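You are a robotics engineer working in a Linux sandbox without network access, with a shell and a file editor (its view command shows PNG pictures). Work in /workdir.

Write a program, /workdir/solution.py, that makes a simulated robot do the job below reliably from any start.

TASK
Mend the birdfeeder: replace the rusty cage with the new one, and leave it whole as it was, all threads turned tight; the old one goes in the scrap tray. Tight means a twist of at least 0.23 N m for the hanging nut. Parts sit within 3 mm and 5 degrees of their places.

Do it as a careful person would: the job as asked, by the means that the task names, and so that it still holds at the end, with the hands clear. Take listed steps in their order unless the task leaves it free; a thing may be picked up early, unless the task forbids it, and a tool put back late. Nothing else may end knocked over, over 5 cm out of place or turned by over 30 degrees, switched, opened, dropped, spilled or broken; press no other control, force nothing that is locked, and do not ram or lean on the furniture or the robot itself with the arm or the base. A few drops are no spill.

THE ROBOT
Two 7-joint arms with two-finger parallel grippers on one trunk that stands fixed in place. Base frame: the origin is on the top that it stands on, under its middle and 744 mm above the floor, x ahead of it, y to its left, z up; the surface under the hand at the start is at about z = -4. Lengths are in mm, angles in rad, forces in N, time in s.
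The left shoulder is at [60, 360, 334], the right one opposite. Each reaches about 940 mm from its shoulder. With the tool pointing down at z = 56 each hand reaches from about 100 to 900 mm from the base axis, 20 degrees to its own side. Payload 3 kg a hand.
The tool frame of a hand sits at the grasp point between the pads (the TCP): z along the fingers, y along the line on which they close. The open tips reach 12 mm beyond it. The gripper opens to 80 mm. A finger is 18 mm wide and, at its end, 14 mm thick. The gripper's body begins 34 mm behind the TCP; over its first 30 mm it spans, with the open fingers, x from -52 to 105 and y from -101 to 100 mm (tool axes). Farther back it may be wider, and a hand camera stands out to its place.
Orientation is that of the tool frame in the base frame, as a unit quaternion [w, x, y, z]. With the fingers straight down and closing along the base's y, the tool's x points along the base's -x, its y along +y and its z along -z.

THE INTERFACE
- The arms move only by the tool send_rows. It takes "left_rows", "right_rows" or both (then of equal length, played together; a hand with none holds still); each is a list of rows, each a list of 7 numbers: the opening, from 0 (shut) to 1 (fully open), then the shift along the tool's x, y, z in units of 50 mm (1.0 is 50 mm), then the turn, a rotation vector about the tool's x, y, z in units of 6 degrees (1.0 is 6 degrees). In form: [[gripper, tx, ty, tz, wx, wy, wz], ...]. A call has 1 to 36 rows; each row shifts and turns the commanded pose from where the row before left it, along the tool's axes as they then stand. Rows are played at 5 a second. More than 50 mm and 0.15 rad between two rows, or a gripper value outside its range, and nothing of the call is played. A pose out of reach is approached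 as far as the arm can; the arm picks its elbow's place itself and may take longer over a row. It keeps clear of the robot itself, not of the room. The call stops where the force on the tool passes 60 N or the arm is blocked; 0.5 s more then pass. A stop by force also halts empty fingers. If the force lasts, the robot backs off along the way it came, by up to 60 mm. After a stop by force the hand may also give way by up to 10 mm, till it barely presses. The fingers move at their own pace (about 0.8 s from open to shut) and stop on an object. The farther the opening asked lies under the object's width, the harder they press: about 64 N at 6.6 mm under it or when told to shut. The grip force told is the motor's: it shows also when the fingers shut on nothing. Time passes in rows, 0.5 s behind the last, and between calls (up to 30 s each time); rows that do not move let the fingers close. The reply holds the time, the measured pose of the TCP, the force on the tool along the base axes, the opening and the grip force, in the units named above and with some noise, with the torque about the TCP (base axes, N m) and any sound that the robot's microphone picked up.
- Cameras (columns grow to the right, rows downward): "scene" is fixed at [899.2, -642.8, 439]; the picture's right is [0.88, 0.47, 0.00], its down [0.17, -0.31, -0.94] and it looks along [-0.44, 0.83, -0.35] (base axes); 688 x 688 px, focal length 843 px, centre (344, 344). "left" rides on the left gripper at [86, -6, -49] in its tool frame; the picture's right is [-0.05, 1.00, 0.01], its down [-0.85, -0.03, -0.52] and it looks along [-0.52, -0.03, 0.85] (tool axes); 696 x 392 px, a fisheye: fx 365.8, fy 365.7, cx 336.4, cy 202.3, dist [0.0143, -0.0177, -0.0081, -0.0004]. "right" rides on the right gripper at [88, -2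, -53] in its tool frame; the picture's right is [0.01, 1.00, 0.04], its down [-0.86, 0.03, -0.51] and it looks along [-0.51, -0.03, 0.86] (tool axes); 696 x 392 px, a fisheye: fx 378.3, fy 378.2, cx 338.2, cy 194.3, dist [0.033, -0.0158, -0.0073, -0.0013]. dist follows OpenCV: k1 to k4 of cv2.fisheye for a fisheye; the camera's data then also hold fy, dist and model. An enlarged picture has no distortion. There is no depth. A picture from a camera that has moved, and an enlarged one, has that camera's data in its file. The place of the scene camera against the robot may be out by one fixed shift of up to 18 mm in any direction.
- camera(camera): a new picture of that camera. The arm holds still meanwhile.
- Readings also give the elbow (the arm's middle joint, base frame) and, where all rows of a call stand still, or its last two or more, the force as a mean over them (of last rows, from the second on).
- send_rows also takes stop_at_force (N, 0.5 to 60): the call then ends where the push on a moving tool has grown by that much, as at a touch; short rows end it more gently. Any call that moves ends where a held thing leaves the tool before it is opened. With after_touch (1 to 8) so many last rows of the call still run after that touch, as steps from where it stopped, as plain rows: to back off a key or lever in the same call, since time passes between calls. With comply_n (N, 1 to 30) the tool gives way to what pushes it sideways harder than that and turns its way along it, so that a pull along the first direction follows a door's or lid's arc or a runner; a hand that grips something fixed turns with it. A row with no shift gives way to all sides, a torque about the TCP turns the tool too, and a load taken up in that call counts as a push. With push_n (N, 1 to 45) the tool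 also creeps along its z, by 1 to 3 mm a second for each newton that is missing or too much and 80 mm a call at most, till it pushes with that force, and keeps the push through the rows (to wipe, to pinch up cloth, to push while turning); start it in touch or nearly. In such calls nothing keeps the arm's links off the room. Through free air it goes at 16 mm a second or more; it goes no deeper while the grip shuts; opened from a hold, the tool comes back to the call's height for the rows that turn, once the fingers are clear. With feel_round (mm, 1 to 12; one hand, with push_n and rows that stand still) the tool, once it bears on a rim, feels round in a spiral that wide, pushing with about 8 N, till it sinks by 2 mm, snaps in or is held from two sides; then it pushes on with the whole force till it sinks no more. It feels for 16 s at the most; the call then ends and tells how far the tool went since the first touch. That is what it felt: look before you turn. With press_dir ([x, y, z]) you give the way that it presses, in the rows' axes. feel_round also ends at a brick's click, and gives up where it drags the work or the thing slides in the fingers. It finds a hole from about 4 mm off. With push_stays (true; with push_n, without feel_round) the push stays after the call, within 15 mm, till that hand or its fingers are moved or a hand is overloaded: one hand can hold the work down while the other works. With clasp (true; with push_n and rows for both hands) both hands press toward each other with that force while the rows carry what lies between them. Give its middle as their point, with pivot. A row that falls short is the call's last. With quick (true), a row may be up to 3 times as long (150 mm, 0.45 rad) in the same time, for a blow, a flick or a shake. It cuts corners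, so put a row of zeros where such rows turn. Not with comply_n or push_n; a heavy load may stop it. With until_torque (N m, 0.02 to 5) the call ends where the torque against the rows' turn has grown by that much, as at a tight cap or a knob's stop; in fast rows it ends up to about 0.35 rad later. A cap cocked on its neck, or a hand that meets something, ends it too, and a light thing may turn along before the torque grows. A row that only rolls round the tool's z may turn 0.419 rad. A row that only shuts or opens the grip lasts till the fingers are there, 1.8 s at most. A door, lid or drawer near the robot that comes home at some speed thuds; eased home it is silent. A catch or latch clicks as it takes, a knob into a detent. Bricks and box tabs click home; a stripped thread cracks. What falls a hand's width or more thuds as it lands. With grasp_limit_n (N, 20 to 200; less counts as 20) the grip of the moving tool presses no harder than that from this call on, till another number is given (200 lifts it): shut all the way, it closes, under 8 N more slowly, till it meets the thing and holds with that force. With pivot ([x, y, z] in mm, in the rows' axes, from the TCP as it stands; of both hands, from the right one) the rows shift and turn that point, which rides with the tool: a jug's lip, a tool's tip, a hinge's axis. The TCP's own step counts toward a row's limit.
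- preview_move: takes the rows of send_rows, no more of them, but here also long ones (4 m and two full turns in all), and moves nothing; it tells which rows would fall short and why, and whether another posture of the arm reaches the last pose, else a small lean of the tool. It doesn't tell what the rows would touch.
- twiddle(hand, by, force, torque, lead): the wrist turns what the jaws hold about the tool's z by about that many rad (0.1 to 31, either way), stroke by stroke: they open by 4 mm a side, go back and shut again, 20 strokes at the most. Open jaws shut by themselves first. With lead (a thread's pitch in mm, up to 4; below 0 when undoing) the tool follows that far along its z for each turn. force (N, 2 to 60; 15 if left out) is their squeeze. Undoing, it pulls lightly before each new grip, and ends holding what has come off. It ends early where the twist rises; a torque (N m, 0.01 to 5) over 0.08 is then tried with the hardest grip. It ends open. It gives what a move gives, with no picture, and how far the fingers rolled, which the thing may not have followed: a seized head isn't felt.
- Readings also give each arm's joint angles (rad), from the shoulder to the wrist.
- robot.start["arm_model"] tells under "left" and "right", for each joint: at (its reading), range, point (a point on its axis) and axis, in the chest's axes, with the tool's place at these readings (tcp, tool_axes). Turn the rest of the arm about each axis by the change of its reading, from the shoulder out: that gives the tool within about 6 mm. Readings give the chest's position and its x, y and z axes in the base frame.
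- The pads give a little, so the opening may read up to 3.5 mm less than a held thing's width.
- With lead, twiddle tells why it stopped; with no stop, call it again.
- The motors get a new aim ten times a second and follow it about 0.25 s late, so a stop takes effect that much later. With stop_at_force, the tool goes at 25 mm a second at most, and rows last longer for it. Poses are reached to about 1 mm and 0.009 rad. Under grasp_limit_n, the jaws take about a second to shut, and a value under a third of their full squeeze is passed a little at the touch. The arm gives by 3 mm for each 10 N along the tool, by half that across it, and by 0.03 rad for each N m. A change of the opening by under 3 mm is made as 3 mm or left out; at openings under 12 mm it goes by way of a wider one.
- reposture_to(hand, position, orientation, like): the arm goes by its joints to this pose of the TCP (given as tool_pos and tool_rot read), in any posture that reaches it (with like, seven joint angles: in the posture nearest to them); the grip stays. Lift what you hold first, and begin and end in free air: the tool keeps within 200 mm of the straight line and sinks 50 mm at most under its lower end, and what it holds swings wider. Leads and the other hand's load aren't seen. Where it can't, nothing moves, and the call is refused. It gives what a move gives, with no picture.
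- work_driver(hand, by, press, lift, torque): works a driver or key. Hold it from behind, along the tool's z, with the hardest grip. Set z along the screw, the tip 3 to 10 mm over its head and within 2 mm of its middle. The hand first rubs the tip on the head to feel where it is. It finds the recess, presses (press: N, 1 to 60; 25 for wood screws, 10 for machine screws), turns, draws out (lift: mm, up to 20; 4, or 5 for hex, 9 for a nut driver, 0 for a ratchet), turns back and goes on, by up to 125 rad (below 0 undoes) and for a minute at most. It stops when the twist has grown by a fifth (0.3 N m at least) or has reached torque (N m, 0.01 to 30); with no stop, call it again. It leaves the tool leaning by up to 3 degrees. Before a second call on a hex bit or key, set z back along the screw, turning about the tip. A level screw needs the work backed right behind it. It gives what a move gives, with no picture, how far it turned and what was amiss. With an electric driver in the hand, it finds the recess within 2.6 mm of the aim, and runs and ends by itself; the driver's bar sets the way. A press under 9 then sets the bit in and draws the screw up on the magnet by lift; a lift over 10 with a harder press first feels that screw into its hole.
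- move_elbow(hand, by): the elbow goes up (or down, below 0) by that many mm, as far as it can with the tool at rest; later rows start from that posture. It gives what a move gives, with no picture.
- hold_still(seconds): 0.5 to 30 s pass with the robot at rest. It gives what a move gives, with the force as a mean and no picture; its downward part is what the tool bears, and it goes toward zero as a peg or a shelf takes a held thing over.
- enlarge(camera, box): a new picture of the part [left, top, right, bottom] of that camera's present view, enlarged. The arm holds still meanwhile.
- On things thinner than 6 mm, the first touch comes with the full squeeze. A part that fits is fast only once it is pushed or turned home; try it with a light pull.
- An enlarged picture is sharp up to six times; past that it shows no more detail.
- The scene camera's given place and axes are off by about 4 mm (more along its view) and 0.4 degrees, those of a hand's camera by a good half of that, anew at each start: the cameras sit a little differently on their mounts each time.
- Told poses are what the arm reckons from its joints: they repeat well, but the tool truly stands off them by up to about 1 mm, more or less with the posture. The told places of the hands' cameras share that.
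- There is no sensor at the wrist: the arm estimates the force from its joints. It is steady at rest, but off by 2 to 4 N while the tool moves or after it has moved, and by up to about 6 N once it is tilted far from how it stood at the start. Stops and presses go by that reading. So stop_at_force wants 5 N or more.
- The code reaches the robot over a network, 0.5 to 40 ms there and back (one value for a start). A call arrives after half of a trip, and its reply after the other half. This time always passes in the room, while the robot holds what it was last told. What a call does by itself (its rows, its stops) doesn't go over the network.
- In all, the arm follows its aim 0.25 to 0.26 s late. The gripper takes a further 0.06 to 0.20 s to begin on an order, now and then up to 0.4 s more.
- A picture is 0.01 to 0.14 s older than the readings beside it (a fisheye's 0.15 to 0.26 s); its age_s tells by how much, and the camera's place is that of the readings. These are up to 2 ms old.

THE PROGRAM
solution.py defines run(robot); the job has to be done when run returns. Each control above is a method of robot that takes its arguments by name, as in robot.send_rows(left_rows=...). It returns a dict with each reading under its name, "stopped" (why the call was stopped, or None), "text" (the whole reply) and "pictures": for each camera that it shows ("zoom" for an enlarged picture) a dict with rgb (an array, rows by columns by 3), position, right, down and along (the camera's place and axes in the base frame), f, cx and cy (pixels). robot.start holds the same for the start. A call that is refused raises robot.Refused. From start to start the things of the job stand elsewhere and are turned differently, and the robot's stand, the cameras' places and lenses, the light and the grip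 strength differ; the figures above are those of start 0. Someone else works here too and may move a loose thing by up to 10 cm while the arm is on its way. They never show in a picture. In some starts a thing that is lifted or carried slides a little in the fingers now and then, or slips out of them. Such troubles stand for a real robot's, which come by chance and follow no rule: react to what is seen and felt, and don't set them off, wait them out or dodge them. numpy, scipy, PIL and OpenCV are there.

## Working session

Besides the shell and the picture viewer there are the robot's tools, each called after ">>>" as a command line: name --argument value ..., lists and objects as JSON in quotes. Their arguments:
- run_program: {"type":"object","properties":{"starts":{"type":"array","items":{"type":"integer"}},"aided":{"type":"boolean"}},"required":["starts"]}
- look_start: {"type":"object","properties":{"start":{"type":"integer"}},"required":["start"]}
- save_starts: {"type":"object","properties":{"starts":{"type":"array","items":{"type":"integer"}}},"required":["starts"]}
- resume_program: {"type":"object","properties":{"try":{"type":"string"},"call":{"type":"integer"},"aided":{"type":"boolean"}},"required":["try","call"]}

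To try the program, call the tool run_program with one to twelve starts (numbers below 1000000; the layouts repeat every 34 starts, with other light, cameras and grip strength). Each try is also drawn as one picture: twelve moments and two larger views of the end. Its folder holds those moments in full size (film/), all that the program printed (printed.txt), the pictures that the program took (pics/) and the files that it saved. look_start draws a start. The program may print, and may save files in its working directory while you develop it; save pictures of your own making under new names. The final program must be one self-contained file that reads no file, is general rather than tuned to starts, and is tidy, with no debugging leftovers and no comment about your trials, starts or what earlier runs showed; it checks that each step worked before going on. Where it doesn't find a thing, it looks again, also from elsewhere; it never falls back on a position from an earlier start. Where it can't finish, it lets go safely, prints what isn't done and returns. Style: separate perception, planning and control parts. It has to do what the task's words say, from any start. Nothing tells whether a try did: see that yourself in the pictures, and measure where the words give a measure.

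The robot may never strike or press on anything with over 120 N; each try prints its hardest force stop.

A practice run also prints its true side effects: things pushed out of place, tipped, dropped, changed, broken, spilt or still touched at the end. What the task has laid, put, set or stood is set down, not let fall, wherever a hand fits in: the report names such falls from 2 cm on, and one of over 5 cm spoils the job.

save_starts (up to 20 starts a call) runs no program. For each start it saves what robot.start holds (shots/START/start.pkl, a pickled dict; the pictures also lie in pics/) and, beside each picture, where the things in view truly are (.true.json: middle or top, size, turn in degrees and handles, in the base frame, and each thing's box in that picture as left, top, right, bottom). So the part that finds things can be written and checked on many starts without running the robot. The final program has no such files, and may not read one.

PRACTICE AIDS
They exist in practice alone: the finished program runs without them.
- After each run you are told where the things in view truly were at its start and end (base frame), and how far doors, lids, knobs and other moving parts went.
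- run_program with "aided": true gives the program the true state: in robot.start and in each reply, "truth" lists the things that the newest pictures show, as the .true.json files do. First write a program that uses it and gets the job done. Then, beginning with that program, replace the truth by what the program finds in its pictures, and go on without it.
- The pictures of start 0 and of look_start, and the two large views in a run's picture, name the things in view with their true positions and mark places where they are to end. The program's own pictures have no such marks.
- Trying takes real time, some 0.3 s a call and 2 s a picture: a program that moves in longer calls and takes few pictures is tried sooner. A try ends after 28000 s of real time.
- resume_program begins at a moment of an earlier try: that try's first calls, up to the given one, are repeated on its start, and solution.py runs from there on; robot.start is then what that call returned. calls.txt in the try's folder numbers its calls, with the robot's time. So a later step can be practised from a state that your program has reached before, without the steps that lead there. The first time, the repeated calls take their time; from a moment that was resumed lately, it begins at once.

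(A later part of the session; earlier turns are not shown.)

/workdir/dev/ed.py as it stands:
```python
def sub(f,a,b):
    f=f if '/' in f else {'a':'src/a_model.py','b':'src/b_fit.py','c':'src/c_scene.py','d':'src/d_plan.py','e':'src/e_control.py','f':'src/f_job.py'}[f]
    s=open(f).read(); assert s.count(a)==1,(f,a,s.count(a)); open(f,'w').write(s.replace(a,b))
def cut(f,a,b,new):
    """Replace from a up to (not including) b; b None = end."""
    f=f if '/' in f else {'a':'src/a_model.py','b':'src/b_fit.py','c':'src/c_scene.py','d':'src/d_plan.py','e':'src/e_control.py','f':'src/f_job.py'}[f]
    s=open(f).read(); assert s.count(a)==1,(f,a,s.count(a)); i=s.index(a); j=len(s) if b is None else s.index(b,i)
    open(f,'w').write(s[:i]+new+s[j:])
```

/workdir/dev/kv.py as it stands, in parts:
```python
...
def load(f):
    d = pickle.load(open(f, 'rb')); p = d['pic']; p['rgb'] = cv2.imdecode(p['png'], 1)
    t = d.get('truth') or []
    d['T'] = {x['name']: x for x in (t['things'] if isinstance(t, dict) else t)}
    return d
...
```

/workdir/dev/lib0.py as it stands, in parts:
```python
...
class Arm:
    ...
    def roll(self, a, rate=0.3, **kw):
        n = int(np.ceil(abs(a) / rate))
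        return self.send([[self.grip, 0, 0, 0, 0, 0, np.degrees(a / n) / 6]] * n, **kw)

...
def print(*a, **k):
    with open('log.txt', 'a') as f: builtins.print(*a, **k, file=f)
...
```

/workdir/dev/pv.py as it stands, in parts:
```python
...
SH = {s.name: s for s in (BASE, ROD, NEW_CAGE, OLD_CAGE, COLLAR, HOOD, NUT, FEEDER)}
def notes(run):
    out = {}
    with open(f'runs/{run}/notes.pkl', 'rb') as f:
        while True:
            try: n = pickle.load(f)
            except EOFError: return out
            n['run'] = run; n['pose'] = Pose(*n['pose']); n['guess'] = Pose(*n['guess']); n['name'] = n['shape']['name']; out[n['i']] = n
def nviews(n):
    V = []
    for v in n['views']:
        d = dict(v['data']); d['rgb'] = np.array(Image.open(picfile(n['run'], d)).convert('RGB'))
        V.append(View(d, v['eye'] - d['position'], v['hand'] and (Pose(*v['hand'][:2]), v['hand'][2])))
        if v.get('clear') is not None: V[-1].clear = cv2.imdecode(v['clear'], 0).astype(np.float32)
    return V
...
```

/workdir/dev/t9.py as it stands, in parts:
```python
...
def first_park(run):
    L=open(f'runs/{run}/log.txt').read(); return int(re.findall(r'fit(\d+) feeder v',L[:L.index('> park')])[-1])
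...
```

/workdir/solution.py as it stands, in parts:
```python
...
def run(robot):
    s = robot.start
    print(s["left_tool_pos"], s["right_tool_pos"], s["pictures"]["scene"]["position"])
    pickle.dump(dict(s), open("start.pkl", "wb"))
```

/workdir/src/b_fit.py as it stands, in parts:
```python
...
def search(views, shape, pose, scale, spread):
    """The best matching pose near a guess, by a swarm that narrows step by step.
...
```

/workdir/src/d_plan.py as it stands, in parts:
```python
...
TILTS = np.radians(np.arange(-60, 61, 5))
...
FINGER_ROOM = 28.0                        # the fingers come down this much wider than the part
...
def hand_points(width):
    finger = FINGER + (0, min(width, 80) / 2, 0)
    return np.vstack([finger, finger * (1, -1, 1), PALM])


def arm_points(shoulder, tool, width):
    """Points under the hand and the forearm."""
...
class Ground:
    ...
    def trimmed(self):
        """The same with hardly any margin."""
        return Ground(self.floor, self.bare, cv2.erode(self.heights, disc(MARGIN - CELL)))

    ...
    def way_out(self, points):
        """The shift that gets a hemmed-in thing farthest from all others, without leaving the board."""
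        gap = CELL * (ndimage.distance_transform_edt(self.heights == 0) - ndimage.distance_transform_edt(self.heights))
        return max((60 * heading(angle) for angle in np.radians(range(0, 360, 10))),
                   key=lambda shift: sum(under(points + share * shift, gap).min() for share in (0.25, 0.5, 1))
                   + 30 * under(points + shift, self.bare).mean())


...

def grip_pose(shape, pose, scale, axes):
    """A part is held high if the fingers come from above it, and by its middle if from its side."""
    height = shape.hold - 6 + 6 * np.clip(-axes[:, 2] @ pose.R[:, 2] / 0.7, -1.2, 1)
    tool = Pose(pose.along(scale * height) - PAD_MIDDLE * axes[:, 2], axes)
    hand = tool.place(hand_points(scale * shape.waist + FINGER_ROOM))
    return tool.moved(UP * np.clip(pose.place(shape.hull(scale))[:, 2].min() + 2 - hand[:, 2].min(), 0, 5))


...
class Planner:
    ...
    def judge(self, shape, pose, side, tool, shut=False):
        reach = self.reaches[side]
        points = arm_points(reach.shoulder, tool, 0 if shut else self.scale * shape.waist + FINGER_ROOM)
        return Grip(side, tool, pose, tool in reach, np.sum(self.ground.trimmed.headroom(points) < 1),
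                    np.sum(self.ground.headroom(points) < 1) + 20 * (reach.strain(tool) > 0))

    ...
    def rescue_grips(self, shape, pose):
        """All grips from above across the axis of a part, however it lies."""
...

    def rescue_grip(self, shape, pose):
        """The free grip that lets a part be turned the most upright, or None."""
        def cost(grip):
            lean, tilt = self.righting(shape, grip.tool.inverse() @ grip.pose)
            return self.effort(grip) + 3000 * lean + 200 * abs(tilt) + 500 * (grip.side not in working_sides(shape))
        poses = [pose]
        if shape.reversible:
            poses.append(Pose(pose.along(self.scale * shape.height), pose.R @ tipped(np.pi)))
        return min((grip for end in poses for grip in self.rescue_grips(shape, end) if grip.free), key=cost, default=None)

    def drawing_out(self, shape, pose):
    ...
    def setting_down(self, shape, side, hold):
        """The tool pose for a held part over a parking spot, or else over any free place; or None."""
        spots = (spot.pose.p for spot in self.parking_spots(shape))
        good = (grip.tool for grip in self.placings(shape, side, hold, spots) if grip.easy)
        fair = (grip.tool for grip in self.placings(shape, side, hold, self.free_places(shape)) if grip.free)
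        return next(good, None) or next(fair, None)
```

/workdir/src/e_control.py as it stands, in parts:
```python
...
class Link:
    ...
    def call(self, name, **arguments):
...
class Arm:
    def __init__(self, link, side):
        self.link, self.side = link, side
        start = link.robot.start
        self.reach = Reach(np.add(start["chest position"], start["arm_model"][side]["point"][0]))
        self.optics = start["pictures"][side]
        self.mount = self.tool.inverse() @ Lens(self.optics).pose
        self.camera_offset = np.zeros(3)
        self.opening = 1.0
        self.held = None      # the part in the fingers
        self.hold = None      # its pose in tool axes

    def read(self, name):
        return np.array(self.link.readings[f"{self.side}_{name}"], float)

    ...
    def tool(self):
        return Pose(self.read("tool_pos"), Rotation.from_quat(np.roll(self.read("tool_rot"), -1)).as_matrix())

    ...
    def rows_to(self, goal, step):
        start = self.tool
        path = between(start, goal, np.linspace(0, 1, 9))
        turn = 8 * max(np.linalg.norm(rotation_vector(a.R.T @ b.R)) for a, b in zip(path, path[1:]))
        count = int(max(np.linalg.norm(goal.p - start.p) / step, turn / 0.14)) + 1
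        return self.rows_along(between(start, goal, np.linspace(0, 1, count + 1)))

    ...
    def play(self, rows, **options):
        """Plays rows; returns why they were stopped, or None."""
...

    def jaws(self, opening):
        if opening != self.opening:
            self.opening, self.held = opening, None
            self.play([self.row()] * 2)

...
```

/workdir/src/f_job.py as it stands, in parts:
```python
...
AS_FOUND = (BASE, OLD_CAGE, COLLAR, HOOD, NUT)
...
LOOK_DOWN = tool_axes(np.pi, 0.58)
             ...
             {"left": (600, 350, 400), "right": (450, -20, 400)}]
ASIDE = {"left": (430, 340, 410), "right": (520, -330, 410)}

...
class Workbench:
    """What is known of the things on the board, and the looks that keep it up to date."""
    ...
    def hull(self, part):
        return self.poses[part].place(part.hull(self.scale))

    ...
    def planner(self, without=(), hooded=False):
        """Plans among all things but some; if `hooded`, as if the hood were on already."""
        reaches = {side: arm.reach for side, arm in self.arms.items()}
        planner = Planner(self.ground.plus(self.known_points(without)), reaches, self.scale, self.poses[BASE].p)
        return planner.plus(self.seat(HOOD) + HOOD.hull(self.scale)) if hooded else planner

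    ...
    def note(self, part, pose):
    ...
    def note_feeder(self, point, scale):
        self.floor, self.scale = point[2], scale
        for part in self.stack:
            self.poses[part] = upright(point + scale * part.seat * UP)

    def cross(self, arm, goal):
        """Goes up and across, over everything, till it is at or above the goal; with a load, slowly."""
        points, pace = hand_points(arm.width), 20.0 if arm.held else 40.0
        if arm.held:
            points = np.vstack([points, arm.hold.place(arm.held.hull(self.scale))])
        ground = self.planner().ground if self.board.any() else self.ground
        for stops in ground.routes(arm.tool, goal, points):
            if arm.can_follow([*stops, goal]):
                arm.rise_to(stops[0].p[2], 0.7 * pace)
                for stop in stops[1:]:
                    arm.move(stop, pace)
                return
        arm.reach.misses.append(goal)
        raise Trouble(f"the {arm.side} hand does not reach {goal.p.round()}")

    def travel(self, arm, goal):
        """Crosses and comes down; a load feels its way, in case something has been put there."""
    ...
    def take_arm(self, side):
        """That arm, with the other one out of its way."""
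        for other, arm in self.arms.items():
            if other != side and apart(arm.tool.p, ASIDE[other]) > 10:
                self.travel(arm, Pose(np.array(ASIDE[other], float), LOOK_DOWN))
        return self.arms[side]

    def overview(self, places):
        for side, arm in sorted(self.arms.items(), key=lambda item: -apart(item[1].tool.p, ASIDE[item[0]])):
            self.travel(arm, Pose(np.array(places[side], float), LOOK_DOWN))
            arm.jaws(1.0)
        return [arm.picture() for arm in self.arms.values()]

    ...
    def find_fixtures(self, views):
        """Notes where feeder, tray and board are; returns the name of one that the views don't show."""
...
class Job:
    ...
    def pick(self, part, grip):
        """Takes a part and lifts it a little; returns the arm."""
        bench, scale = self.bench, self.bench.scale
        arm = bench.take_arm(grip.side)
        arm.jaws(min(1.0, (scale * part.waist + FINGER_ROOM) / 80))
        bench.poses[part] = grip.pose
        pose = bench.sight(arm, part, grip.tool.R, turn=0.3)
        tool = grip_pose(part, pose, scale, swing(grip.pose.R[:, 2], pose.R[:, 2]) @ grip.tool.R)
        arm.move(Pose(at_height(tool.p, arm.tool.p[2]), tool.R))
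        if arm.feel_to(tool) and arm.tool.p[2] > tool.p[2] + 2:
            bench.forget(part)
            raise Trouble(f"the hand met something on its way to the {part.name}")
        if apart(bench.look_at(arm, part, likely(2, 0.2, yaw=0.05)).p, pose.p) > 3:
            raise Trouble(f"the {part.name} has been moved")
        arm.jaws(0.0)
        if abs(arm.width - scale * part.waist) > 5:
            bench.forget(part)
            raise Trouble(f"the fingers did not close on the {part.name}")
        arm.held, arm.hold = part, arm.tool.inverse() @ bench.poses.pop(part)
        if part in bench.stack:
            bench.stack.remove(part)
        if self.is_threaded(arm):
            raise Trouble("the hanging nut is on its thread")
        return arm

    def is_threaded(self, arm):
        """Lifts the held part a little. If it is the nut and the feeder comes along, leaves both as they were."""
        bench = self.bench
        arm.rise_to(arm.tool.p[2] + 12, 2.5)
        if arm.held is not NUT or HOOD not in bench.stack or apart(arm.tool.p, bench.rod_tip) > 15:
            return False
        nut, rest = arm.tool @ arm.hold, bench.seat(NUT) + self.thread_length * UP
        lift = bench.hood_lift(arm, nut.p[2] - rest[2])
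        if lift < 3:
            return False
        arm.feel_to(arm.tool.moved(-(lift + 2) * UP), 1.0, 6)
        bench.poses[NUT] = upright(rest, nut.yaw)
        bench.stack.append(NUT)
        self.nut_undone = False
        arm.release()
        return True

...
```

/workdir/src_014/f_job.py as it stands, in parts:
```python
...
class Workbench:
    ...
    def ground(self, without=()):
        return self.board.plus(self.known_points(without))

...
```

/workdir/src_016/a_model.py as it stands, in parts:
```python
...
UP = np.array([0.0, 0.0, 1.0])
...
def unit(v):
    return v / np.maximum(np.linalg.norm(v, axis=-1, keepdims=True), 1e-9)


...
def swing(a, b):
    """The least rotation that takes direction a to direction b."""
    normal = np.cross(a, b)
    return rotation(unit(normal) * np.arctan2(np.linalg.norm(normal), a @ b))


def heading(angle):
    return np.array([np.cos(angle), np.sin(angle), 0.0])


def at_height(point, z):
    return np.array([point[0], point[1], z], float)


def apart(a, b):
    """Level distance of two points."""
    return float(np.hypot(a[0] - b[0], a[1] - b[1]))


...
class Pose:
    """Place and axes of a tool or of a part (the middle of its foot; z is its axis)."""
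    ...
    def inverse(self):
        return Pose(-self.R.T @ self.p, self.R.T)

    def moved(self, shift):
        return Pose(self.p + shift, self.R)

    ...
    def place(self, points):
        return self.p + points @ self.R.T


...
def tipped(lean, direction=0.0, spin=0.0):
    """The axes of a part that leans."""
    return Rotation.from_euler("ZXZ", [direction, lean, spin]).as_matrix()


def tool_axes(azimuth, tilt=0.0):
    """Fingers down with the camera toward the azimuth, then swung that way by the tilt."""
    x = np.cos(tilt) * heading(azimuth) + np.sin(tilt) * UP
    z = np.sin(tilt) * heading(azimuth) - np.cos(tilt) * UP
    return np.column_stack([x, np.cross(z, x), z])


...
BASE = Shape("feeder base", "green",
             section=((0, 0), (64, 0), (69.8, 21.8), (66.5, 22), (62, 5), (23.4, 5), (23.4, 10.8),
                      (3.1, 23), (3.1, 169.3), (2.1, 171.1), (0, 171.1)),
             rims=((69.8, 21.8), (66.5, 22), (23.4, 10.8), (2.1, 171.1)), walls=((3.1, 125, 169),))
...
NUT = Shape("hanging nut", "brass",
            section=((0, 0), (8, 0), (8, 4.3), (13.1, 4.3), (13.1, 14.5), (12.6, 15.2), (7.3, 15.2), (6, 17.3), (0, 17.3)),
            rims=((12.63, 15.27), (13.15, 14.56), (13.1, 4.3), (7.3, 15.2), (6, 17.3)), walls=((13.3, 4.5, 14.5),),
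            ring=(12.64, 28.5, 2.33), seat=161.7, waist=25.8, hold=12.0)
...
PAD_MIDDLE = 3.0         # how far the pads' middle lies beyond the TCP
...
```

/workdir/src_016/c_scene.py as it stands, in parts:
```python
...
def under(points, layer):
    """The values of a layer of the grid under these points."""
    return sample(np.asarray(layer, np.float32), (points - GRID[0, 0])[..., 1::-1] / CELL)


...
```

View /workdir/dev/a.png

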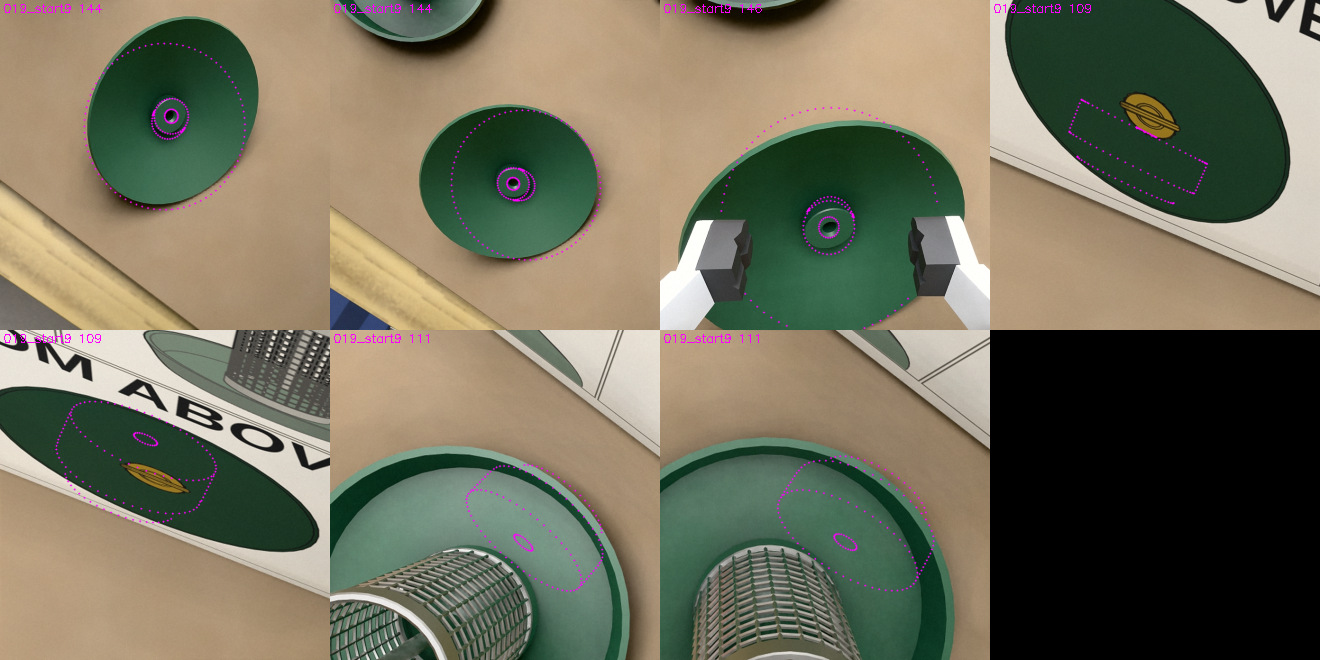

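```bash
cd /workdir && python3 - <<'EOF'
import glob,re,collections
tot=0;C=collections.Counter();P=collections.Counter()
for d in sorted(glob.glob('runs/0[01]*_start*')):
    try: L=open(d+'/log.txt').read().split('\n')
    except: continue
    ev=[]
    for i,l in enumerate(L):
        m=re.search(r'> pick (.*)',l)
        if m: P[m.group(1)]+=1
        m=re.search(r"! (\w+) Trouble\('the (.*) has left",l)
        if m and 'has left' not in L[i-1] and not any('INJECT' in x for x in L[max(0,i-6):i]):
            ev.append(m.group(2)+'@'+m.group(1)); C[m.group(2)]+=1
    if ev: print(d[5:],ev,open(d+'/printed.txt').read().strip().split('\n')[-1][:40])
print(C,P)
EOF
```

```text
013_start3 ['hood@find_rod'] The feeder is mended.
014_start10 ['rusty cage@pick'] Not done: put the rusty cage in the scra
014_start12 ['hanging nut@lower', 'hood@lower'] Not done: put the hanging nut on; tighte
015_start10 ['hanging nut@lower'] Not done: take the hood off; take the co
015_start3 ['hanging nut@start_nut'] The feeder is mended.
015_start7 ['hood@lower'] The feeder is mended.
016_start10 ['new cage@lower'] Not done: put the new cage on; put the c
016_start18 ['hanging nut@lower'] The feeder is mended.
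016_start45 ['hood@lower'] The feeder is mended.
018_start0 ['rusty cage@lower'] Not done: put the rusty cage in the scra
018_start10 ['collar@lower'] The feeder is mended.
018_start34 ['collar@lower'] The feeder is mended.
018_start37 ['rusty cage@lower', 'hood@lower'] The feeder is mended.
019_start3 ['rusty cage@put_aside'] The feeder is mended.
Counter({'hood': 5, 'rusty cage': 4, 'hanging nut': 4, 'collar': 2, 'new cage': 1}) Counter({'hood': 145, 'hanging nut': 131, 'collar': 115, 'rusty cage': 73, 'new cage': 66})
```

```bash
cd /workdir && python3 - <<'EOF'
import glob,re
for d in sorted(glob.glob('runs/01[3-8]*_start*')):
    try: L=open(d+'/log.txt').read().split('\n')
    except: continue
    out=[]
    for i,l in enumerate(L):
        m=re.search(r"! (\w+) Trouble\('the (.*) has left",l)
        if m and 'has left' not in L[i-1]:
            nm=m.group(2); inj=any('INJECT' in x for x in L[max(0,i-6):i])
            t=next((x for x in L[i:] if re.search('truth (green )?'+nm,x)),None)
            s=re.sub(r'\.0|,','',t.split(nm)[1]) if t else ' ?'
            if 'cage' in nm or 'hood' in nm or not t: out.append(('i ' if inj else 'N ')+nm+s)
    if out: print(d[5:],out,open(d+'/printed.txt').read().strip().split('\n')[-1][:10])
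EOF
```

```text
013_start3 ['N hood [646 275 22] -> [489 281 341] tilt 0'] The feeder
014_start10 ['N rusty cage ?'] Not done: 
014_start12 ['N hood [555 -79 29] -> [542 152 190] tilt 0'] Not done: 
015_start1 ['i rusty cage [532 56 70] -> [475 -60 65] tilt 0'] Not done: 
015_start2 ['i rusty cage [484 95 58] -> [328 -152 70] tilt 0', 'i hood [588 222 21] -> [548 174 32] tilt 10'] The feeder
015_start3 ['i rusty cage [523 117 61] -> [295 -478 19] tilt 90'] The feeder
015_start5 ['i new cage [544 269 57] -> [527 -34 62] tilt 0'] The feeder
015_start6 ['i rusty cage [541 89 64] -> [445 -1 31] tilt 90'] Not done: 
015_start7 ['N hood [621 423 24] -> [574 114 202] tilt 0'] The feeder
015_start8 ['i new cage [429 222 59] -> [404 309 29] tilt 90'] Not done: 
016_start0 ['i new cage [463 349 64] -> [414 119 41] tilt 84'] Not done: 
016_start1 ['i rusty cage [532 60 70] -> [478 -58 65] tilt 0'] Not done: 
016_start10 ['N new cage [559 243 58] -> [638 297 31] tilt 90'] Not done: 
016_start3 ['i rusty cage [526 121 61] -> [275 -455 19] tilt 90'] Not done: 
016_start45 ['N hood [611 150 30] -> [547 -34 197] tilt 0'] The feeder
016_start6 ['i rusty cage [539 87 64] -> [422 -14 31] tilt 90', 'i hood [584 284 25] -> [539 86 190] tilt 0'] The feeder
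016_start8 ['i new cage [429 222 59] -> [462 306 30] tilt 90', 'i hood [577 241 23] -> [503 52 147] tilt 0'] Not done: 
018_start0 ['N rusty cage [480 42 69] -> [473 48 69] tilt 0'] Not done: 
018_start1 ['i rusty cage [533 57 70] -> [122 36 28] tilt 90'] Not done: 
018_start3 ['i rusty cage [525 118 61] -> [258 -450 19] tilt 90'] Not done: 
018_start37 ['N rusty cage [521 116 61] -> [344 -185 74] tilt 0', 'N hood [649 275 22] -> [520 115 196] tilt 0'] The feeder
```

```bash
cd /workdir && python3 - <<'EOF'
from PIL import Image
import glob
W=Image.new('RGB',(696*2,392*3))
for k,r in enumerate(('016_start10','018_start0','018_start1')):
    for j,s in enumerate(('left','right')):
        f=sorted(glob.glob(f'runs/{r}/pics/*_{s}.png'),key=lambda f:int(f.split('/')[-1].split('_')[0]))[-1]
        W.paste(Image.open(f),(696*j,392*k))
W.save('dev/a.png')
EOF
```

```text
(no output)
```

View /workdir/dev/a.png

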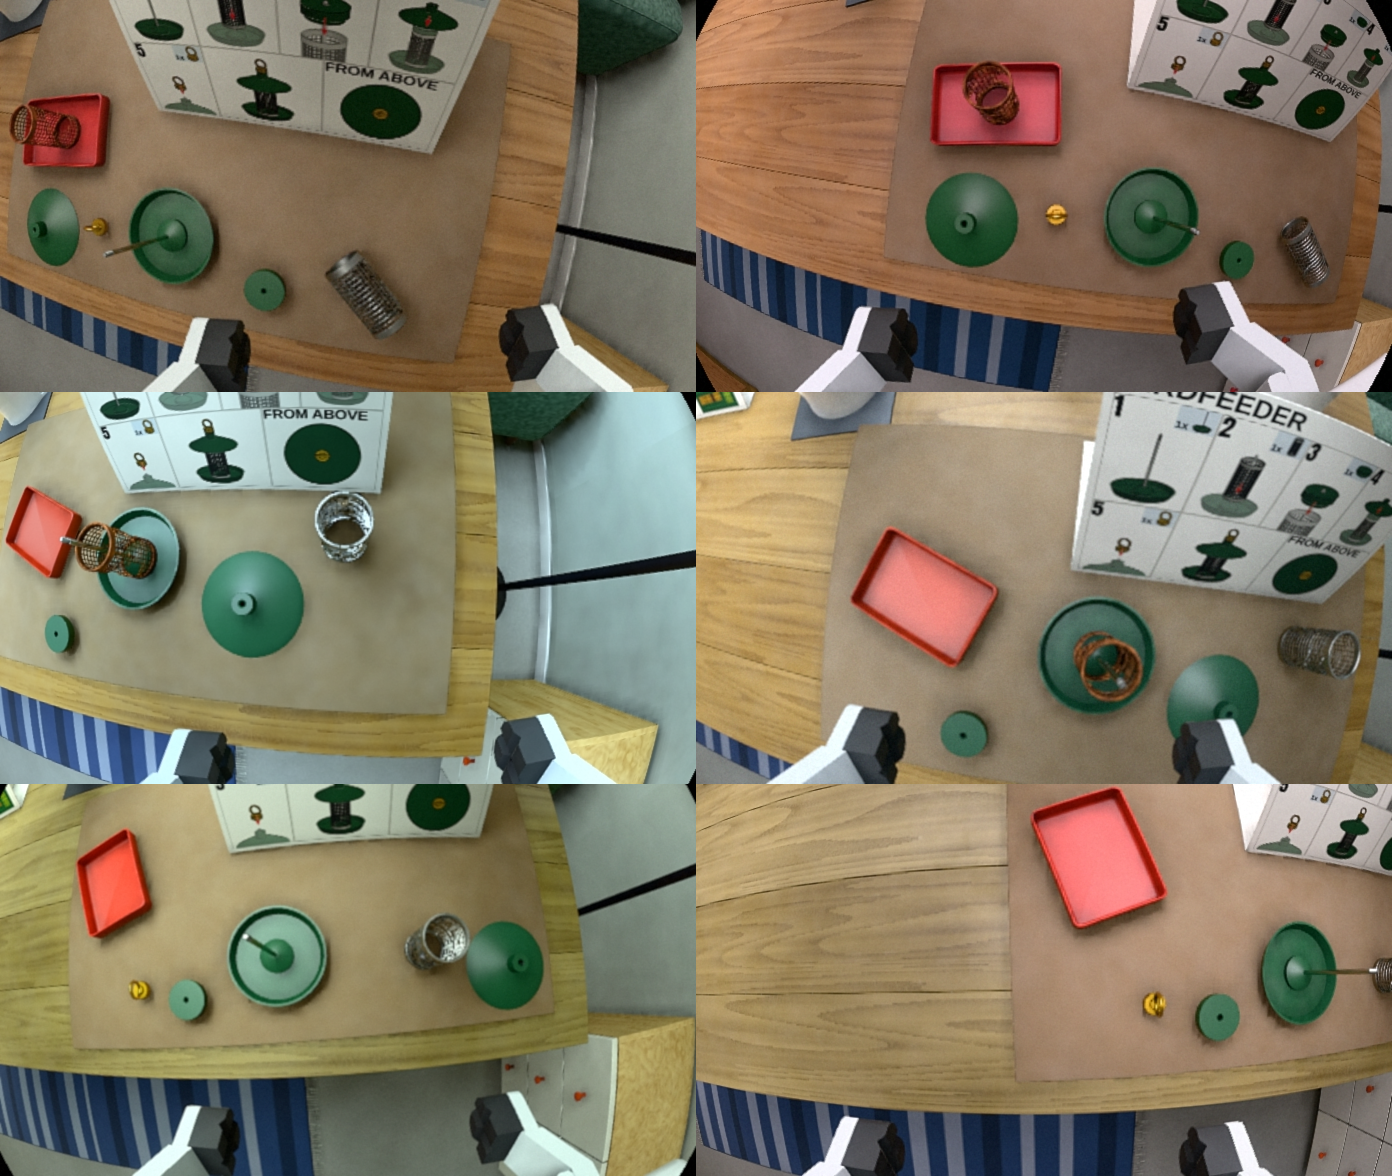

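```bash
cd /workdir && cat dev/t12.py | head -40; cat dev/t11.py | head -50; cat dev/ed.py; cat dev/inject.py
```

```text
exec(open('dev/t9.py').read().split("def show")[0])
def show(W,P,g,part):
    G=P.ground; im=np.dstack([np.clip(G.heights,0,255)+60*(G.heights>0),G.bare*160,0*G.heights]).clip(0,255).astype(np.uint8)
    im=cv2.resize(im,None,fx=2,fy=2,interpolation=0)
    pts=arm_points(P.shoulders[g.side],g.tool,W.scale*part.waist+28); h=G.trimmed.headroom(pts)
    for p,x in sorted(zip(pts,h),key=lambda a:-a[1]): c=(p-GRID[0,0])/2; cv2.circle(im,(int(c[1]),int(c[0])),2 if x<1 else 0,(255,255,0) if x<1 else (255,255,255),-1)
    print(((pts[h<1]-g.tool.p)@g.tool.R).round().astype(int).tolist()[:3], (pts[h<1][:3,2]-W.floor).round())
    return im
if __name__=='__main__':
  ims=[];R=sys.argv[1:]
  for run in R:
    W,V=bench_at(run,first_park(run))
    for p in (NUT,HOOD,COLLAR):
        s=W.planner().plus(W.tray_middle+OLD_CAGE.hull(W.scale)).parking(W.stack[:1:-1]); W.stack.remove(p); W.poses[p]=upright(s.pose.p,s.tool.azimuth)
    W.stack.remove(OLD_CAGE); W.poses[OLD_CAGE]=upright(W.tray_middle)
    ims+=[show(W,W.planner([NEW_CAGE]),W.grip_for(NEW_CAGE),NEW_CAGE),V[0].data['rgb']]
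  mont(ims,2,560)
exec(open('dev/t9.py').read().split("def show")[0])
def d(g): return g and f"{g.side[0]}{np.degrees(g.tool.azimuth):.0f}{'' if g.reachable else '!'}/{g.touching}/{g.cramp}"
for run in sys.argv[1:]:
    W,V=bench_at(run,first_park(run)); t=time.time(); out=[]
    for p in (NUT,HOOD,COLLAR):
        s=W.planner().plus(W.tray_middle+OLD_CAGE.hull(W.scale)).parking(W.stack[:1:-1])
        out+=[d(W.grip_for(p,side=s.side)),str(s.pose.p[:2].astype(int))+d(s)]; W.stack.remove(p); W.poses[p]=upright(s.pose.p,s.tool.azimuth)
    out+=['|',d(W.grip_for(OLD_CAGE)),d(W.grip_for(OLD_CAGE,upright(W.tray_middle))),'|']; W.stack.remove(OLD_CAGE); W.poses[OLD_CAGE]=upright(W.tray_middle)
    for p in MENDED[1:]:
        g=W.grip_for(p); s=W.is_astray(p,p); out+=[d(g),d(W.grip_for(p,upright(W.seat(p)),g.side)),'STRAY' if s else '']; W.stack.append(p); W.poses[p]=upright(W.seat(p))
    print(run[9:],*out,f'{time.time()-t:.0f}s')
def sub(f,a,b):
    f=f if '/' in f else {'a':'src/a_model.py','b':'src/b_fit.py','c':'src/c_scene.py','d':'src/d_plan.py','e':'src/e_control.py','f':'src/f_job.py'}[f]
    s=open(f).read(); assert s.count(a)==1,(f,a,s.count(a)); open(f,'w').write(s.replace(a,b))
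def cut(f,a,b,new):
    """Replace from a up to (not including) b; b None = end."""
    f=f if '/' in f else {'a':'src/a_model.py','b':'src/b_fit.py','c':'src/c_scene.py','d':'src/d_plan.py','e':'src/e_control.py','f':'src/f_job.py'}[f]
    s=open(f).read(); assert s.count(a)==1,(f,a,s.count(a)); i=s.index(a); j=len(s) if b is None else s.index(b,i)
    open(f,'w').write(s[:i]+new+s[j:])

# ---- development only: opens the fingers on purpose, to practise picking up ----
_PLANS = {(522, 233): [('hanging nut', 1, 'x', 0.6), ('collar', 1, 'x', 0.5), ('new cage', 1, 'x', 0.5)], (492, 233): [('hanging nut', 1, 'x', 0.7), ('rusty cage', 1, 'x', 0.2), ('collar', 2, 'x', 0.6)], (536, 296): [('collar', 1, 'x', 0.25), ('rusty cage', 1, 'x', 0.9), ('hanging nut', 2, 'u', 0.9)], (501, 226): [('hanging nut', 1, 'x', 0.15), ('new cage', 1, 'x', 0.85), ('collar', 2, 'd', 0.5)], (508, 292): [('hanging nut', 1, 'x', 0.5), ('collar', 2, 'x', 0.85), ('hood', 2, 'x', 0.8)]}
_D = dict(plan=[], picks=Counter())
_pick, _move, _run2 = Job.pick, Arm.move, run
def _p(self, part, grip):
    arm = _pick(self, part, grip); _D['picks'][part.name] += not _D.get('rescue'); return arm
Job.pick = _p
_stand = Job.retrieve
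def _s(self, part):
    _D['rescue'] = True
    try: return _stand(self, part)
    finally: _D['rescue'] = False
Job.retrieve = _s
def _m(self, goal, step=40.0):
    d = goal.p - self.tool.p
    phase = 'x' if apart(goal.p, self.tool.p) > 40 else 'u' if d[2] > 14 else 'd' if d[2] < -3 else ''
    for item in _D['plan']:
        if self.held and not _D.get('rescue') and item[:3] == (self.held.name, _D['picks'][self.held.name], phase):
            _D['plan'].remove(item)
            _move(self, between(self.tool, goal, [item[3]])[0], step)
            log('INJECT', item, (self.tool @ self.hold).p)
            self.link.call('send_rows', **{self.side + '_rows': [[(self.width + 8) / 80] + [0.0] * 6] * 3})
            self.play([self.row()] * 3)
    _move(self, goal, step)
Arm.move = _m
_feel = Arm.feel_to
def _ft(self, goal, step=5.0, force=10.0):
    if force == 12 and any(i[:3] == (self.held.name, _D['picks'][self.held.name], 'd') for i in _D['plan']) and not _D.get('rescue'): _m(self, goal)
    return _feel(self, goal, step, force)
Arm.feel_to = _ft
def run(robot):
    x, y = robot.start['left_tool_pos'][:2]
    _D['plan'] = next((list(v) for k, v in _PLANS.items() if abs(k[0] - x) + abs(k[1] - y) < 1.6), [])
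    _run2(robot)
```

```bash
cd /workdir && sed '/^def show/,$d' dev/t9.py; sed -n 1,25p dev/nv.py
```

```text
exec(open('dev/pv.py').read())
import types,re
def bench_at(run, i):
    N=notes(run); n=N[i]; V=nviews(n); T=n['views'][-1]['data']['T']; k=int(run.split('start')[1])%34
    W=Workbench(types.SimpleNamespace(start=pickle.load(open(f'shots/{k}/start.pkl','rb'))))
    W.note_feeder(tpose(T,'feeder base').p+UP*.5,n['scale']); W.poses[NEW_CAGE]=tpose(T,'new cage')
    W.tray=find_tray(V,W.floor); V0=nviews(N[first_park(run)]); b0=bare_board(V0,W.floor,W.poses[BASE].p,W.board); W.bare=bare_board(V,W.floor,W.poses[BASE].p,b0); W.board=b0|W.bare
    W.ground=Ground(W.floor,W.bare,find_stand(W.board,W.board|(Ground(W.floor,W.bare,0*b0).plus(W.known_points()).heights>0)))
    return W,V
def first_park(run):
    L=open(f'runs/{run}/log.txt').read(); return int(re.findall(r'fit(\d+) feeder v',L[:L.index('> park')])[-1])
# usage: nv.py cols size run fit fit ... [run fit ...]
exec(open('dev/pv.py').read())
ims=[];L=[]
for a in sys.argv[3:]:
    if 'start' in a: N=notes(a); continue
    n=N[int(a)]
    for v in nviews(n): ims.append(draw(v,[(nshape(n),n['pose'],n['scale'])])); L.append(f"{n['run']} {a}")
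mont(ims,int(sys.argv[1]),int(sys.argv[2]),labels=L)
```

```bash
cd /workdir && cat > dev/state.py <<'EOF'
exec(open('dev/t9.py').read().split("def show")[0])
def state(run,i,stack):
    """The bench after fit i, from the program's own fits."""
    N=notes(run); k=int(run.split('start')[1])%34
    W=Workbench(types.SimpleNamespace(start=pickle.load(open(f'shots/{k if k<20 else 0}/start.pkl','rb'))))
    j0=first_park(run); j=max(k for k in N if k<=i and N[k]['name'].startswith('feeder') and len(N[k]['views'])>1)
    L=open(f'runs/{run}/log.txt').read(); m=re.search(r'< calibrate \[.*?\] \S+ \[(.*?)\]',L); h=np.array(m.group(1).split(),float)[:3]
    W.scale=N[i]['scale']; W.stack=list(stack); W.note_feeder(h-W.scale*HOOD.seat*UP,W.scale); W.calibrated=True
    for k in sorted(N):
        n=N[k]
        if k<=i and n['q']>.55 and n['name'] in SH and n['name'] not in('feeder','rod'):
            p=SH[n['name']]
            if p is BASE or p not in stack: W.note(p,n['pose'])
    W.find_fixtures(nviews(N[j0])); W.find_fixtures(nviews(N[j]))
    return W
def d(t): return f"{t.p.round()} az{np.degrees(t.azimuth):.0f} t{np.degrees(np.arcsin(t.R[2,0])):.0f}"
EOF
cat > dev/t24.py <<'EOF'
exec(open('dev/state.py').read())
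W=state('019_start4',80,[BASE]); print({p.name:W.poses[p].p.round() for p in W.poses}, W.tray.round())
P=W.planner([NUT]); pose=W.poses[NUT]; body=W.hull(NUT); shift=P.ground.way_out(body); print(shift, body[:,2].max()-W.floor, body.mean(0))
print([round(float(under(body.mean(0)+k*unit(shift),P.ground.trimmed.heights))) for k in range(-20,21,4)])
for back in (0.22,0,-.2):
  top=at_height(body.mean(0),body[:,2].max())-back*26*unit(shift); R=[]
  for tilt,az in product(TILTS,AZIMUTHS):
    axes=tool_axes(az,tilt); tool=Pose(top-axes@(-9*np.sign(tilt),0,FINGER_TIP),axes)
    g=[P.judge(NUT,pose,'right',tool.moved(s*shift),shut=True) for s in (0,.5,1)]
    if all(x.reachable for x in g): R.append((sum(x.touching for x in g),sum(x.cramp for x in g),d(tool)))
  print(back,sorted(R)[:3])
EOF
python3 dev/t24.py
```

```text
{'feeder base': array([566.,  53.,  -0.]), 'hanging nut': array([ 380., -140.,   15.]), 'hood': array([655., 224.,   2.]), 'new cage': array([518., 251.,   3.]), 'collar': array([ 568., -103.,    1.]), 'rusty cage': array([ 417., -222.,    6.])} [[ 331. -274.   33.]
 [ 492. -289.   33.]
 [ 503. -162.   33.]
 [ 342. -147.   33.]]
[38.57 45.96  0.  ] 25.44853324390133 [ 390.02 -143.27   14.92]
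[30, 30, 30, 30, 18, 0, 0, 0, 0, 0, 0]
0.22 [(np.int64(11), np.int64(34), '[ 390. -145.   42.] az210 t55'), (np.int64(11), np.int64(35), '[ 391. -145.   42.] az210 t60'), (np.int64(12), np.int64(71), '[ 382. -143.   42.] az135 t10')]
0 [(np.int64(4), np.int64(20), '[ 393. -142.   43.] az210 t50'), (np.int64(6), np.int64(23), '[ 392. -144.   43.] az330 t30'), (np.int64(6), np.int64(28), '[ 394. -141.   42.] az210 t55')]
-0.2 [(np.int64(1), np.int64(14), '[ 396. -138.   43.] az210 t50'), (np.int64(3), np.int64(15), '[ 395. -138.   43.] az210 t45'), (np.int64(4), np.int64(16), '[ 394. -139.   43.] az210 t40')]
```

```bash
cd /workdir && cp -r src src_019 && cat > dev/e9.py <<'EOF'
exec(open('dev/ed.py').read())
sub('d','''def grip_pose(shape, pose, scale, axes):
    """A part is held high if the fingers come from above it, and by its middle if from its side."""
    height = shape.hold - 6 + 6 * np.clip(-axes[:, 2] @ pose.R[:, 2] / 0.7, -1.2, 1)
    tool = Pose(pose.along(scale * height) - PAD_MIDDLE * axes[:, 2], axes)
    hand = tool.place(hand_points(scale * shape.waist + FINGER_ROOM))
''','''def is_endwise(pose, axes):
    """Whether the fingers close on a part's two ends instead of across its axis."""
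    return abs(axes[:, 1] @ pose.R[:, 2]) > 0.7


def grip_width(shape, pose, scale, axes):
    return scale * (shape.height if is_endwise(pose, axes) else shape.waist)


def grip_pose(shape, pose, scale, axes):
    """A part is held high if the fingers come from above it, and by its middle if from its side."""
    height = shape.hold - 6 + 6 * np.clip(-axes[:, 2] @ pose.R[:, 2] / 0.7, -1.2, 1)
    if is_endwise(pose, axes):
        height = shape.height / 2
    tool = Pose(pose.along(scale * height) - PAD_MIDDLE * axes[:, 2], axes)
    hand = tool.place(hand_points(grip_width(shape, pose, scale, axes) + FINGER_ROOM))
''')
sub('d','''        reach = self.reaches[side]
        points = arm_points(reach.shoulder, tool, 0 if shut else self.scale * shape.waist + FINGER_ROOM)
''','''        reach, opening = self.reaches[side], grip_width(shape, pose, self.scale, tool.R) + FINGER_ROOM
        points = arm_points(reach.shoulder, tool, 0 if shut else opening)
''')
sub('d','''    def rescue_grip(self, shape, pose):''','''    def end_grips(self, shape, pose):
        """Grips on the two ends of a lying nut; they get it away from a wall that it lies along."""
        for axes in (tool_axes(azimuth, tilt) for azimuth in AZIMUTHS for tilt in TILTS):
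            along = axes[:, 1] @ pose.R[:, 2]
            if shape is NUT and abs(along) > 0.97:
                tool = grip_pose(shape, pose, self.scale, swing(axes[:, 1], along * pose.R[:, 2]) @ axes)
                yield from (self.judge(shape, pose, side, tool.moved(aside * np.cross(axes[:, 1], UP)))
                            for side in self.reaches for aside in (0, -5, 5))

    def rescue_grip(self, shape, pose):''')
sub('d','''        poses = [pose]
        if shape.reversible:
            poses.append(Pose(pose.along(self.scale * shape.height), pose.R @ tipped(np.pi)))
        return min((grip for end in poses for grip in self.rescue_grips(shape, end) if grip.free), key=cost, default=None)
''','''        grips = [*self.rescue_grips(shape, pose), *self.end_grips(shape, pose)]
        if shape.reversible:
            grips += self.rescue_grips(shape, Pose(pose.along(self.scale * shape.height), pose.R @ tipped(np.pi)))
        return min((grip for grip in grips if grip.free), key=cost, default=None)
''')
EOF
python3 dev/e9.py; cat > dev/t24.py <<'EOF'
exec(open('dev/state.py').read())
for i,st in ((43,AS_FOUND[:4]),(67,AS_FOUND[:2]),(80,[BASE])):
    W=state('019_start4',i,st); P=W.planner([NUT]); pose=W.poses[NUT]
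    print(sorted((int(g.touching),int(g.cramp),g.side,d(g.tool)) for g in P.end_grips(NUT,pose) if g.reachable)[:3])
EOF
python3 dev/t24.py
```

```text
[(9, 18, 'right', '[ 401. -143.   18.] az253 t-5'), (9, 18, 'right', '[ 402. -141.   19.] az253 t20'), (10, 19, 'right', '[ 401. -142.   18.] az253 t-0')]
[(9, 17, 'right', '[ 402. -141.   20.] az252 t20'), (9, 18, 'right', '[ 401. -142.   19.] az252 t-5'), (10, 18, 'right', '[ 402. -141.   19.] az252 t10')]
[(22, 51, 'right', '[ 403. -141.   19.] az252 t25'), (23, 49, 'right', '[ 402. -141.   19.] az252 t25'), (23, 51, 'right', '[ 402. -141.   18.] az252 t20')]
```

```bash
cd /workdir && cat > dev/t24.py <<'EOF'
exec(open('dev/state.py').read())
for i,st in ((43,AS_FOUND[:4]),(67,AS_FOUND[:2]),(80,[BASE])):
    W=state('019_start4',i,st); P=W.planner([NUT]); pose=W.poses[NUT]
    for aside in (-12,-9,-6,6,9,12):
        R=[]
        for axes in (tool_axes(a,t) for a in AZIMUTHS for t in TILTS):
            if abs(axes[:,1]@pose.R[:,2])>.94:
                g=P.judge(NUT,pose,'right',grip_pose(NUT,pose,W.scale,axes).moved(aside*np.cross(axes[:,1],UP)))
                if g.reachable: R.append((int(g.touching),int(g.cramp),d(g.tool)))
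        if min(R)[0]<15: print(i,aside,sorted(R)[:2])
EOF
python3 dev/t24.py
```

```text
43 -12 [(2, 30, '[ 400. -136.   18.] az90 t20'), (6, 36, '[ 400. -136.   19.] az90 t25')]
43 -9 [(4, 35, '[ 400. -139.   18.] az90 t20'), (8, 40, '[ 400. -139.   19.] az90 t25')]
43 -6 [(6, 39, '[ 400. -142.   18.] az90 t20'), (10, 44, '[ 400. -142.   19.] az90 t25')]
43 6 [(4, 14, '[ 400. -140.   18.] az270 t20'), (6, 18, '[ 400. -140.   18.] az270 t15')]
43 9 [(4, 14, '[ 400. -137.   18.] az270 t15'), (4, 14, '[ 400. -137.   18.] az270 t20')]
43 12 [(0, 6, '[ 400. -135.   18.] az270 t-5'), (0, 6, '[ 400. -135.   18.] az270 t0')]
67 -12 [(0, 28, '[ 400. -136.   19.] az90 t20'), (1, 28, '[ 400. -136.   19.] az90 t25')]
67 -9 [(2, 32, '[ 400. -139.   19.] az90 t20'), (2, 32, '[ 400. -139.   19.] az90 t25')]
67 -6 [(4, 37, '[ 400. -142.   19.] az90 t25'), (4, 39, '[ 400. -142.   19.] az90 t20')]
67 6 [(3, 14, '[ 400. -140.   19.] az270 t15'), (3, 14, '[ 400. -140.   19.] az270 t20')]
67 9 [(2, 12, '[ 400. -137.   19.] az270 t10'), (2, 12, '[ 400. -137.   19.] az270 t15')]
67 12 [(0, 6, '[ 400. -134.   19.] az270 t5'), (0, 6, '[ 400. -135.   19.] az270 t-5')]
80 12 [(12, 37, '[ 404. -134.   18.] az255 t25'), (12, 44, '[ 400. -133.   19.] az270 t35')]
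```

```bash
cd /workdir && cat > dev/e9.py <<'EOF'
exec(open('dev/ed.py').read())
cut('d','''    def end_grips(self''','''    def rescue_grip(self''','''    def end_grips(self, shape, pose):
        """Grips on the two ends of a lying nut, with the pads' edge: they may brush a wall that it lies along."""
        for azimuth, tilt, side, way in product(AZIMUTHS, TILTS, self.reaches, (-1, 1)):
            axes, aside = tool_axes(azimuth, tilt), way * heading(azimuth)
            if shape is NUT and abs(axes[:, 1] @ pose.R[:, 2]) > 0.94:
                tool = grip_pose(shape, pose, self.scale, axes)
                yield replace(self.judge(shape, pose, side, tool.moved(13 * aside)), tool=tool.moved(5 * aside))

''')
sub('f','''        arm.jaws(min(1.0, (scale * part.waist + FINGER_ROOM) / 80))
''','''        arm.jaws(min(1.0, (width + FINGER_ROOM) / 80))
''')
sub('f','''        bench, scale = self.bench, self.bench.scale
        arm = bench.take_arm(grip.side)''','''        bench = self.bench
        arm, width = bench.take_arm(grip.side), grip_width(part, grip.pose, bench.scale, grip.tool.R)''')
sub('f','''        tool = grip_pose(part, pose, scale, swing(grip.pose.R[:, 2], pose.R[:, 2]) @ grip.tool.R)
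''','''        aside = grip.tool.p - grip_pose(part, grip.pose, bench.scale, grip.tool.R).p
        tool = grip_pose(part, pose, bench.scale, swing(grip.pose.R[:, 2], pose.R[:, 2]) @ grip.tool.R).moved(aside)
''')
sub('f','abs(arm.width - scale * part.waist) > 5','abs(arm.width - width) > 5')
sub('f','''ASIDE = {"left": (430, 340, 410), "right": (520, -330, 410)}''','''ASIDE = {"left": Pose(np.array([380.0, 470, 420]), LOOK_DOWN), "right": Pose(np.array([480.0, -380, 420]), LOOK_DOWN)}''')
sub('f','''            if other != side and apart(arm.tool.p, ASIDE[other]) > 10:
                self.travel(arm, Pose(np.array(ASIDE[other], float), LOOK_DOWN))''','''            if other != side and apart(arm.tool.p, ASIDE[other].p) > 10:
                self.travel(arm, ASIDE[other])''')
sub('f','ASIDE[item[0]])','ASIDE[item[0]].p)')
sub('f','''        arm.reach.misses.append(goal)
''','''        arm.reach.misses.append(goal)
        if not arm.held:
            arm.unwind_to(ASIDE[arm.side])
''')
sub('e','''    def jaws(self, opening):''','''    def unwind_to(self, goal):
        """Rises and goes to the goal by its joints, in a posture like the one it began in."""
        self.play(self.rows_to(Pose(at_height(self.tool.p, goal.p[2]), self.tool.R), 30))
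        if self.tool.p[2] > goal.p[2] - 50:
            self.link.call("reposture_to", hand=self.side, position=goal.p.tolist(), like=self.first_posture,
                           orientation=np.roll(Rotation.from_matrix(goal.R).as_quat(), 1).tolist())

    def jaws(self, opening):''')
sub('e','''        self.optics = start["pictures"][side]
''','''        self.first_posture = self.read("joint angles").tolist()
        self.optics = start["pictures"][side]
''')
EOF
python3 dev/e9.py; cat > dev/t24.py <<'EOF'
exec(open('dev/state.py').read())
for i,st in ((43,AS_FOUND[:4]),(67,AS_FOUND[:2]),(80,[BASE])):
    W=state('019_start4',i,st); P=W.planner([NUT]); pose=W.poses[NUT]; t=time.time()
    g=P.rescue_grip(NUT,pose); print(g and (g.side,d(g.tool)),time.time()-t)
    if g: s=W.planner([NUT],hooded=True).setting_down(NUT,g.side,g.tool.inverse()@g.pose); print(d(s))
EOF
python3 dev/t24.py; python3 - <<'EOF'
from PIL import Image
import glob
fs=[f for f in sorted(glob.glob('/workdir/runs/019_start9/pics/7[34]?_zoom.png'))]; print(fs)
W=Image.new('RGB',(1400,700))
for k,f in enumerate([fs[0],fs[-1]]):
    im=Image.open(f); w=im.size[0]; print(im.size); W.paste(im.crop((w*.25,w*.2,w*.75,w*.7) if k==0 else (w*.25,w*.4,w*.75,w*.9)).resize((700,700)).point(lambda v:min(255,v*2)),(700*k,0))
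W.save('/workdir/dev/a.png')
EOF
```

```text
('right', '[ 400. -142.   18.] az270 t-5') 0.35212230682373047
[606. -95.  23.] az150 t55
('right', '[ 400. -142.   19.] az270 t-5') 0.3119039535522461
[ 583. -206.   23.] az180 t55
None 0.34052062034606934
['/workdir/runs/019_start9/pics/734_zoom.png', '/workdir/runs/019_start9/pics/740_zoom.png', '/workdir/runs/019_start9/pics/744_zoom.png']
(696, 696)
(696, 696)
```

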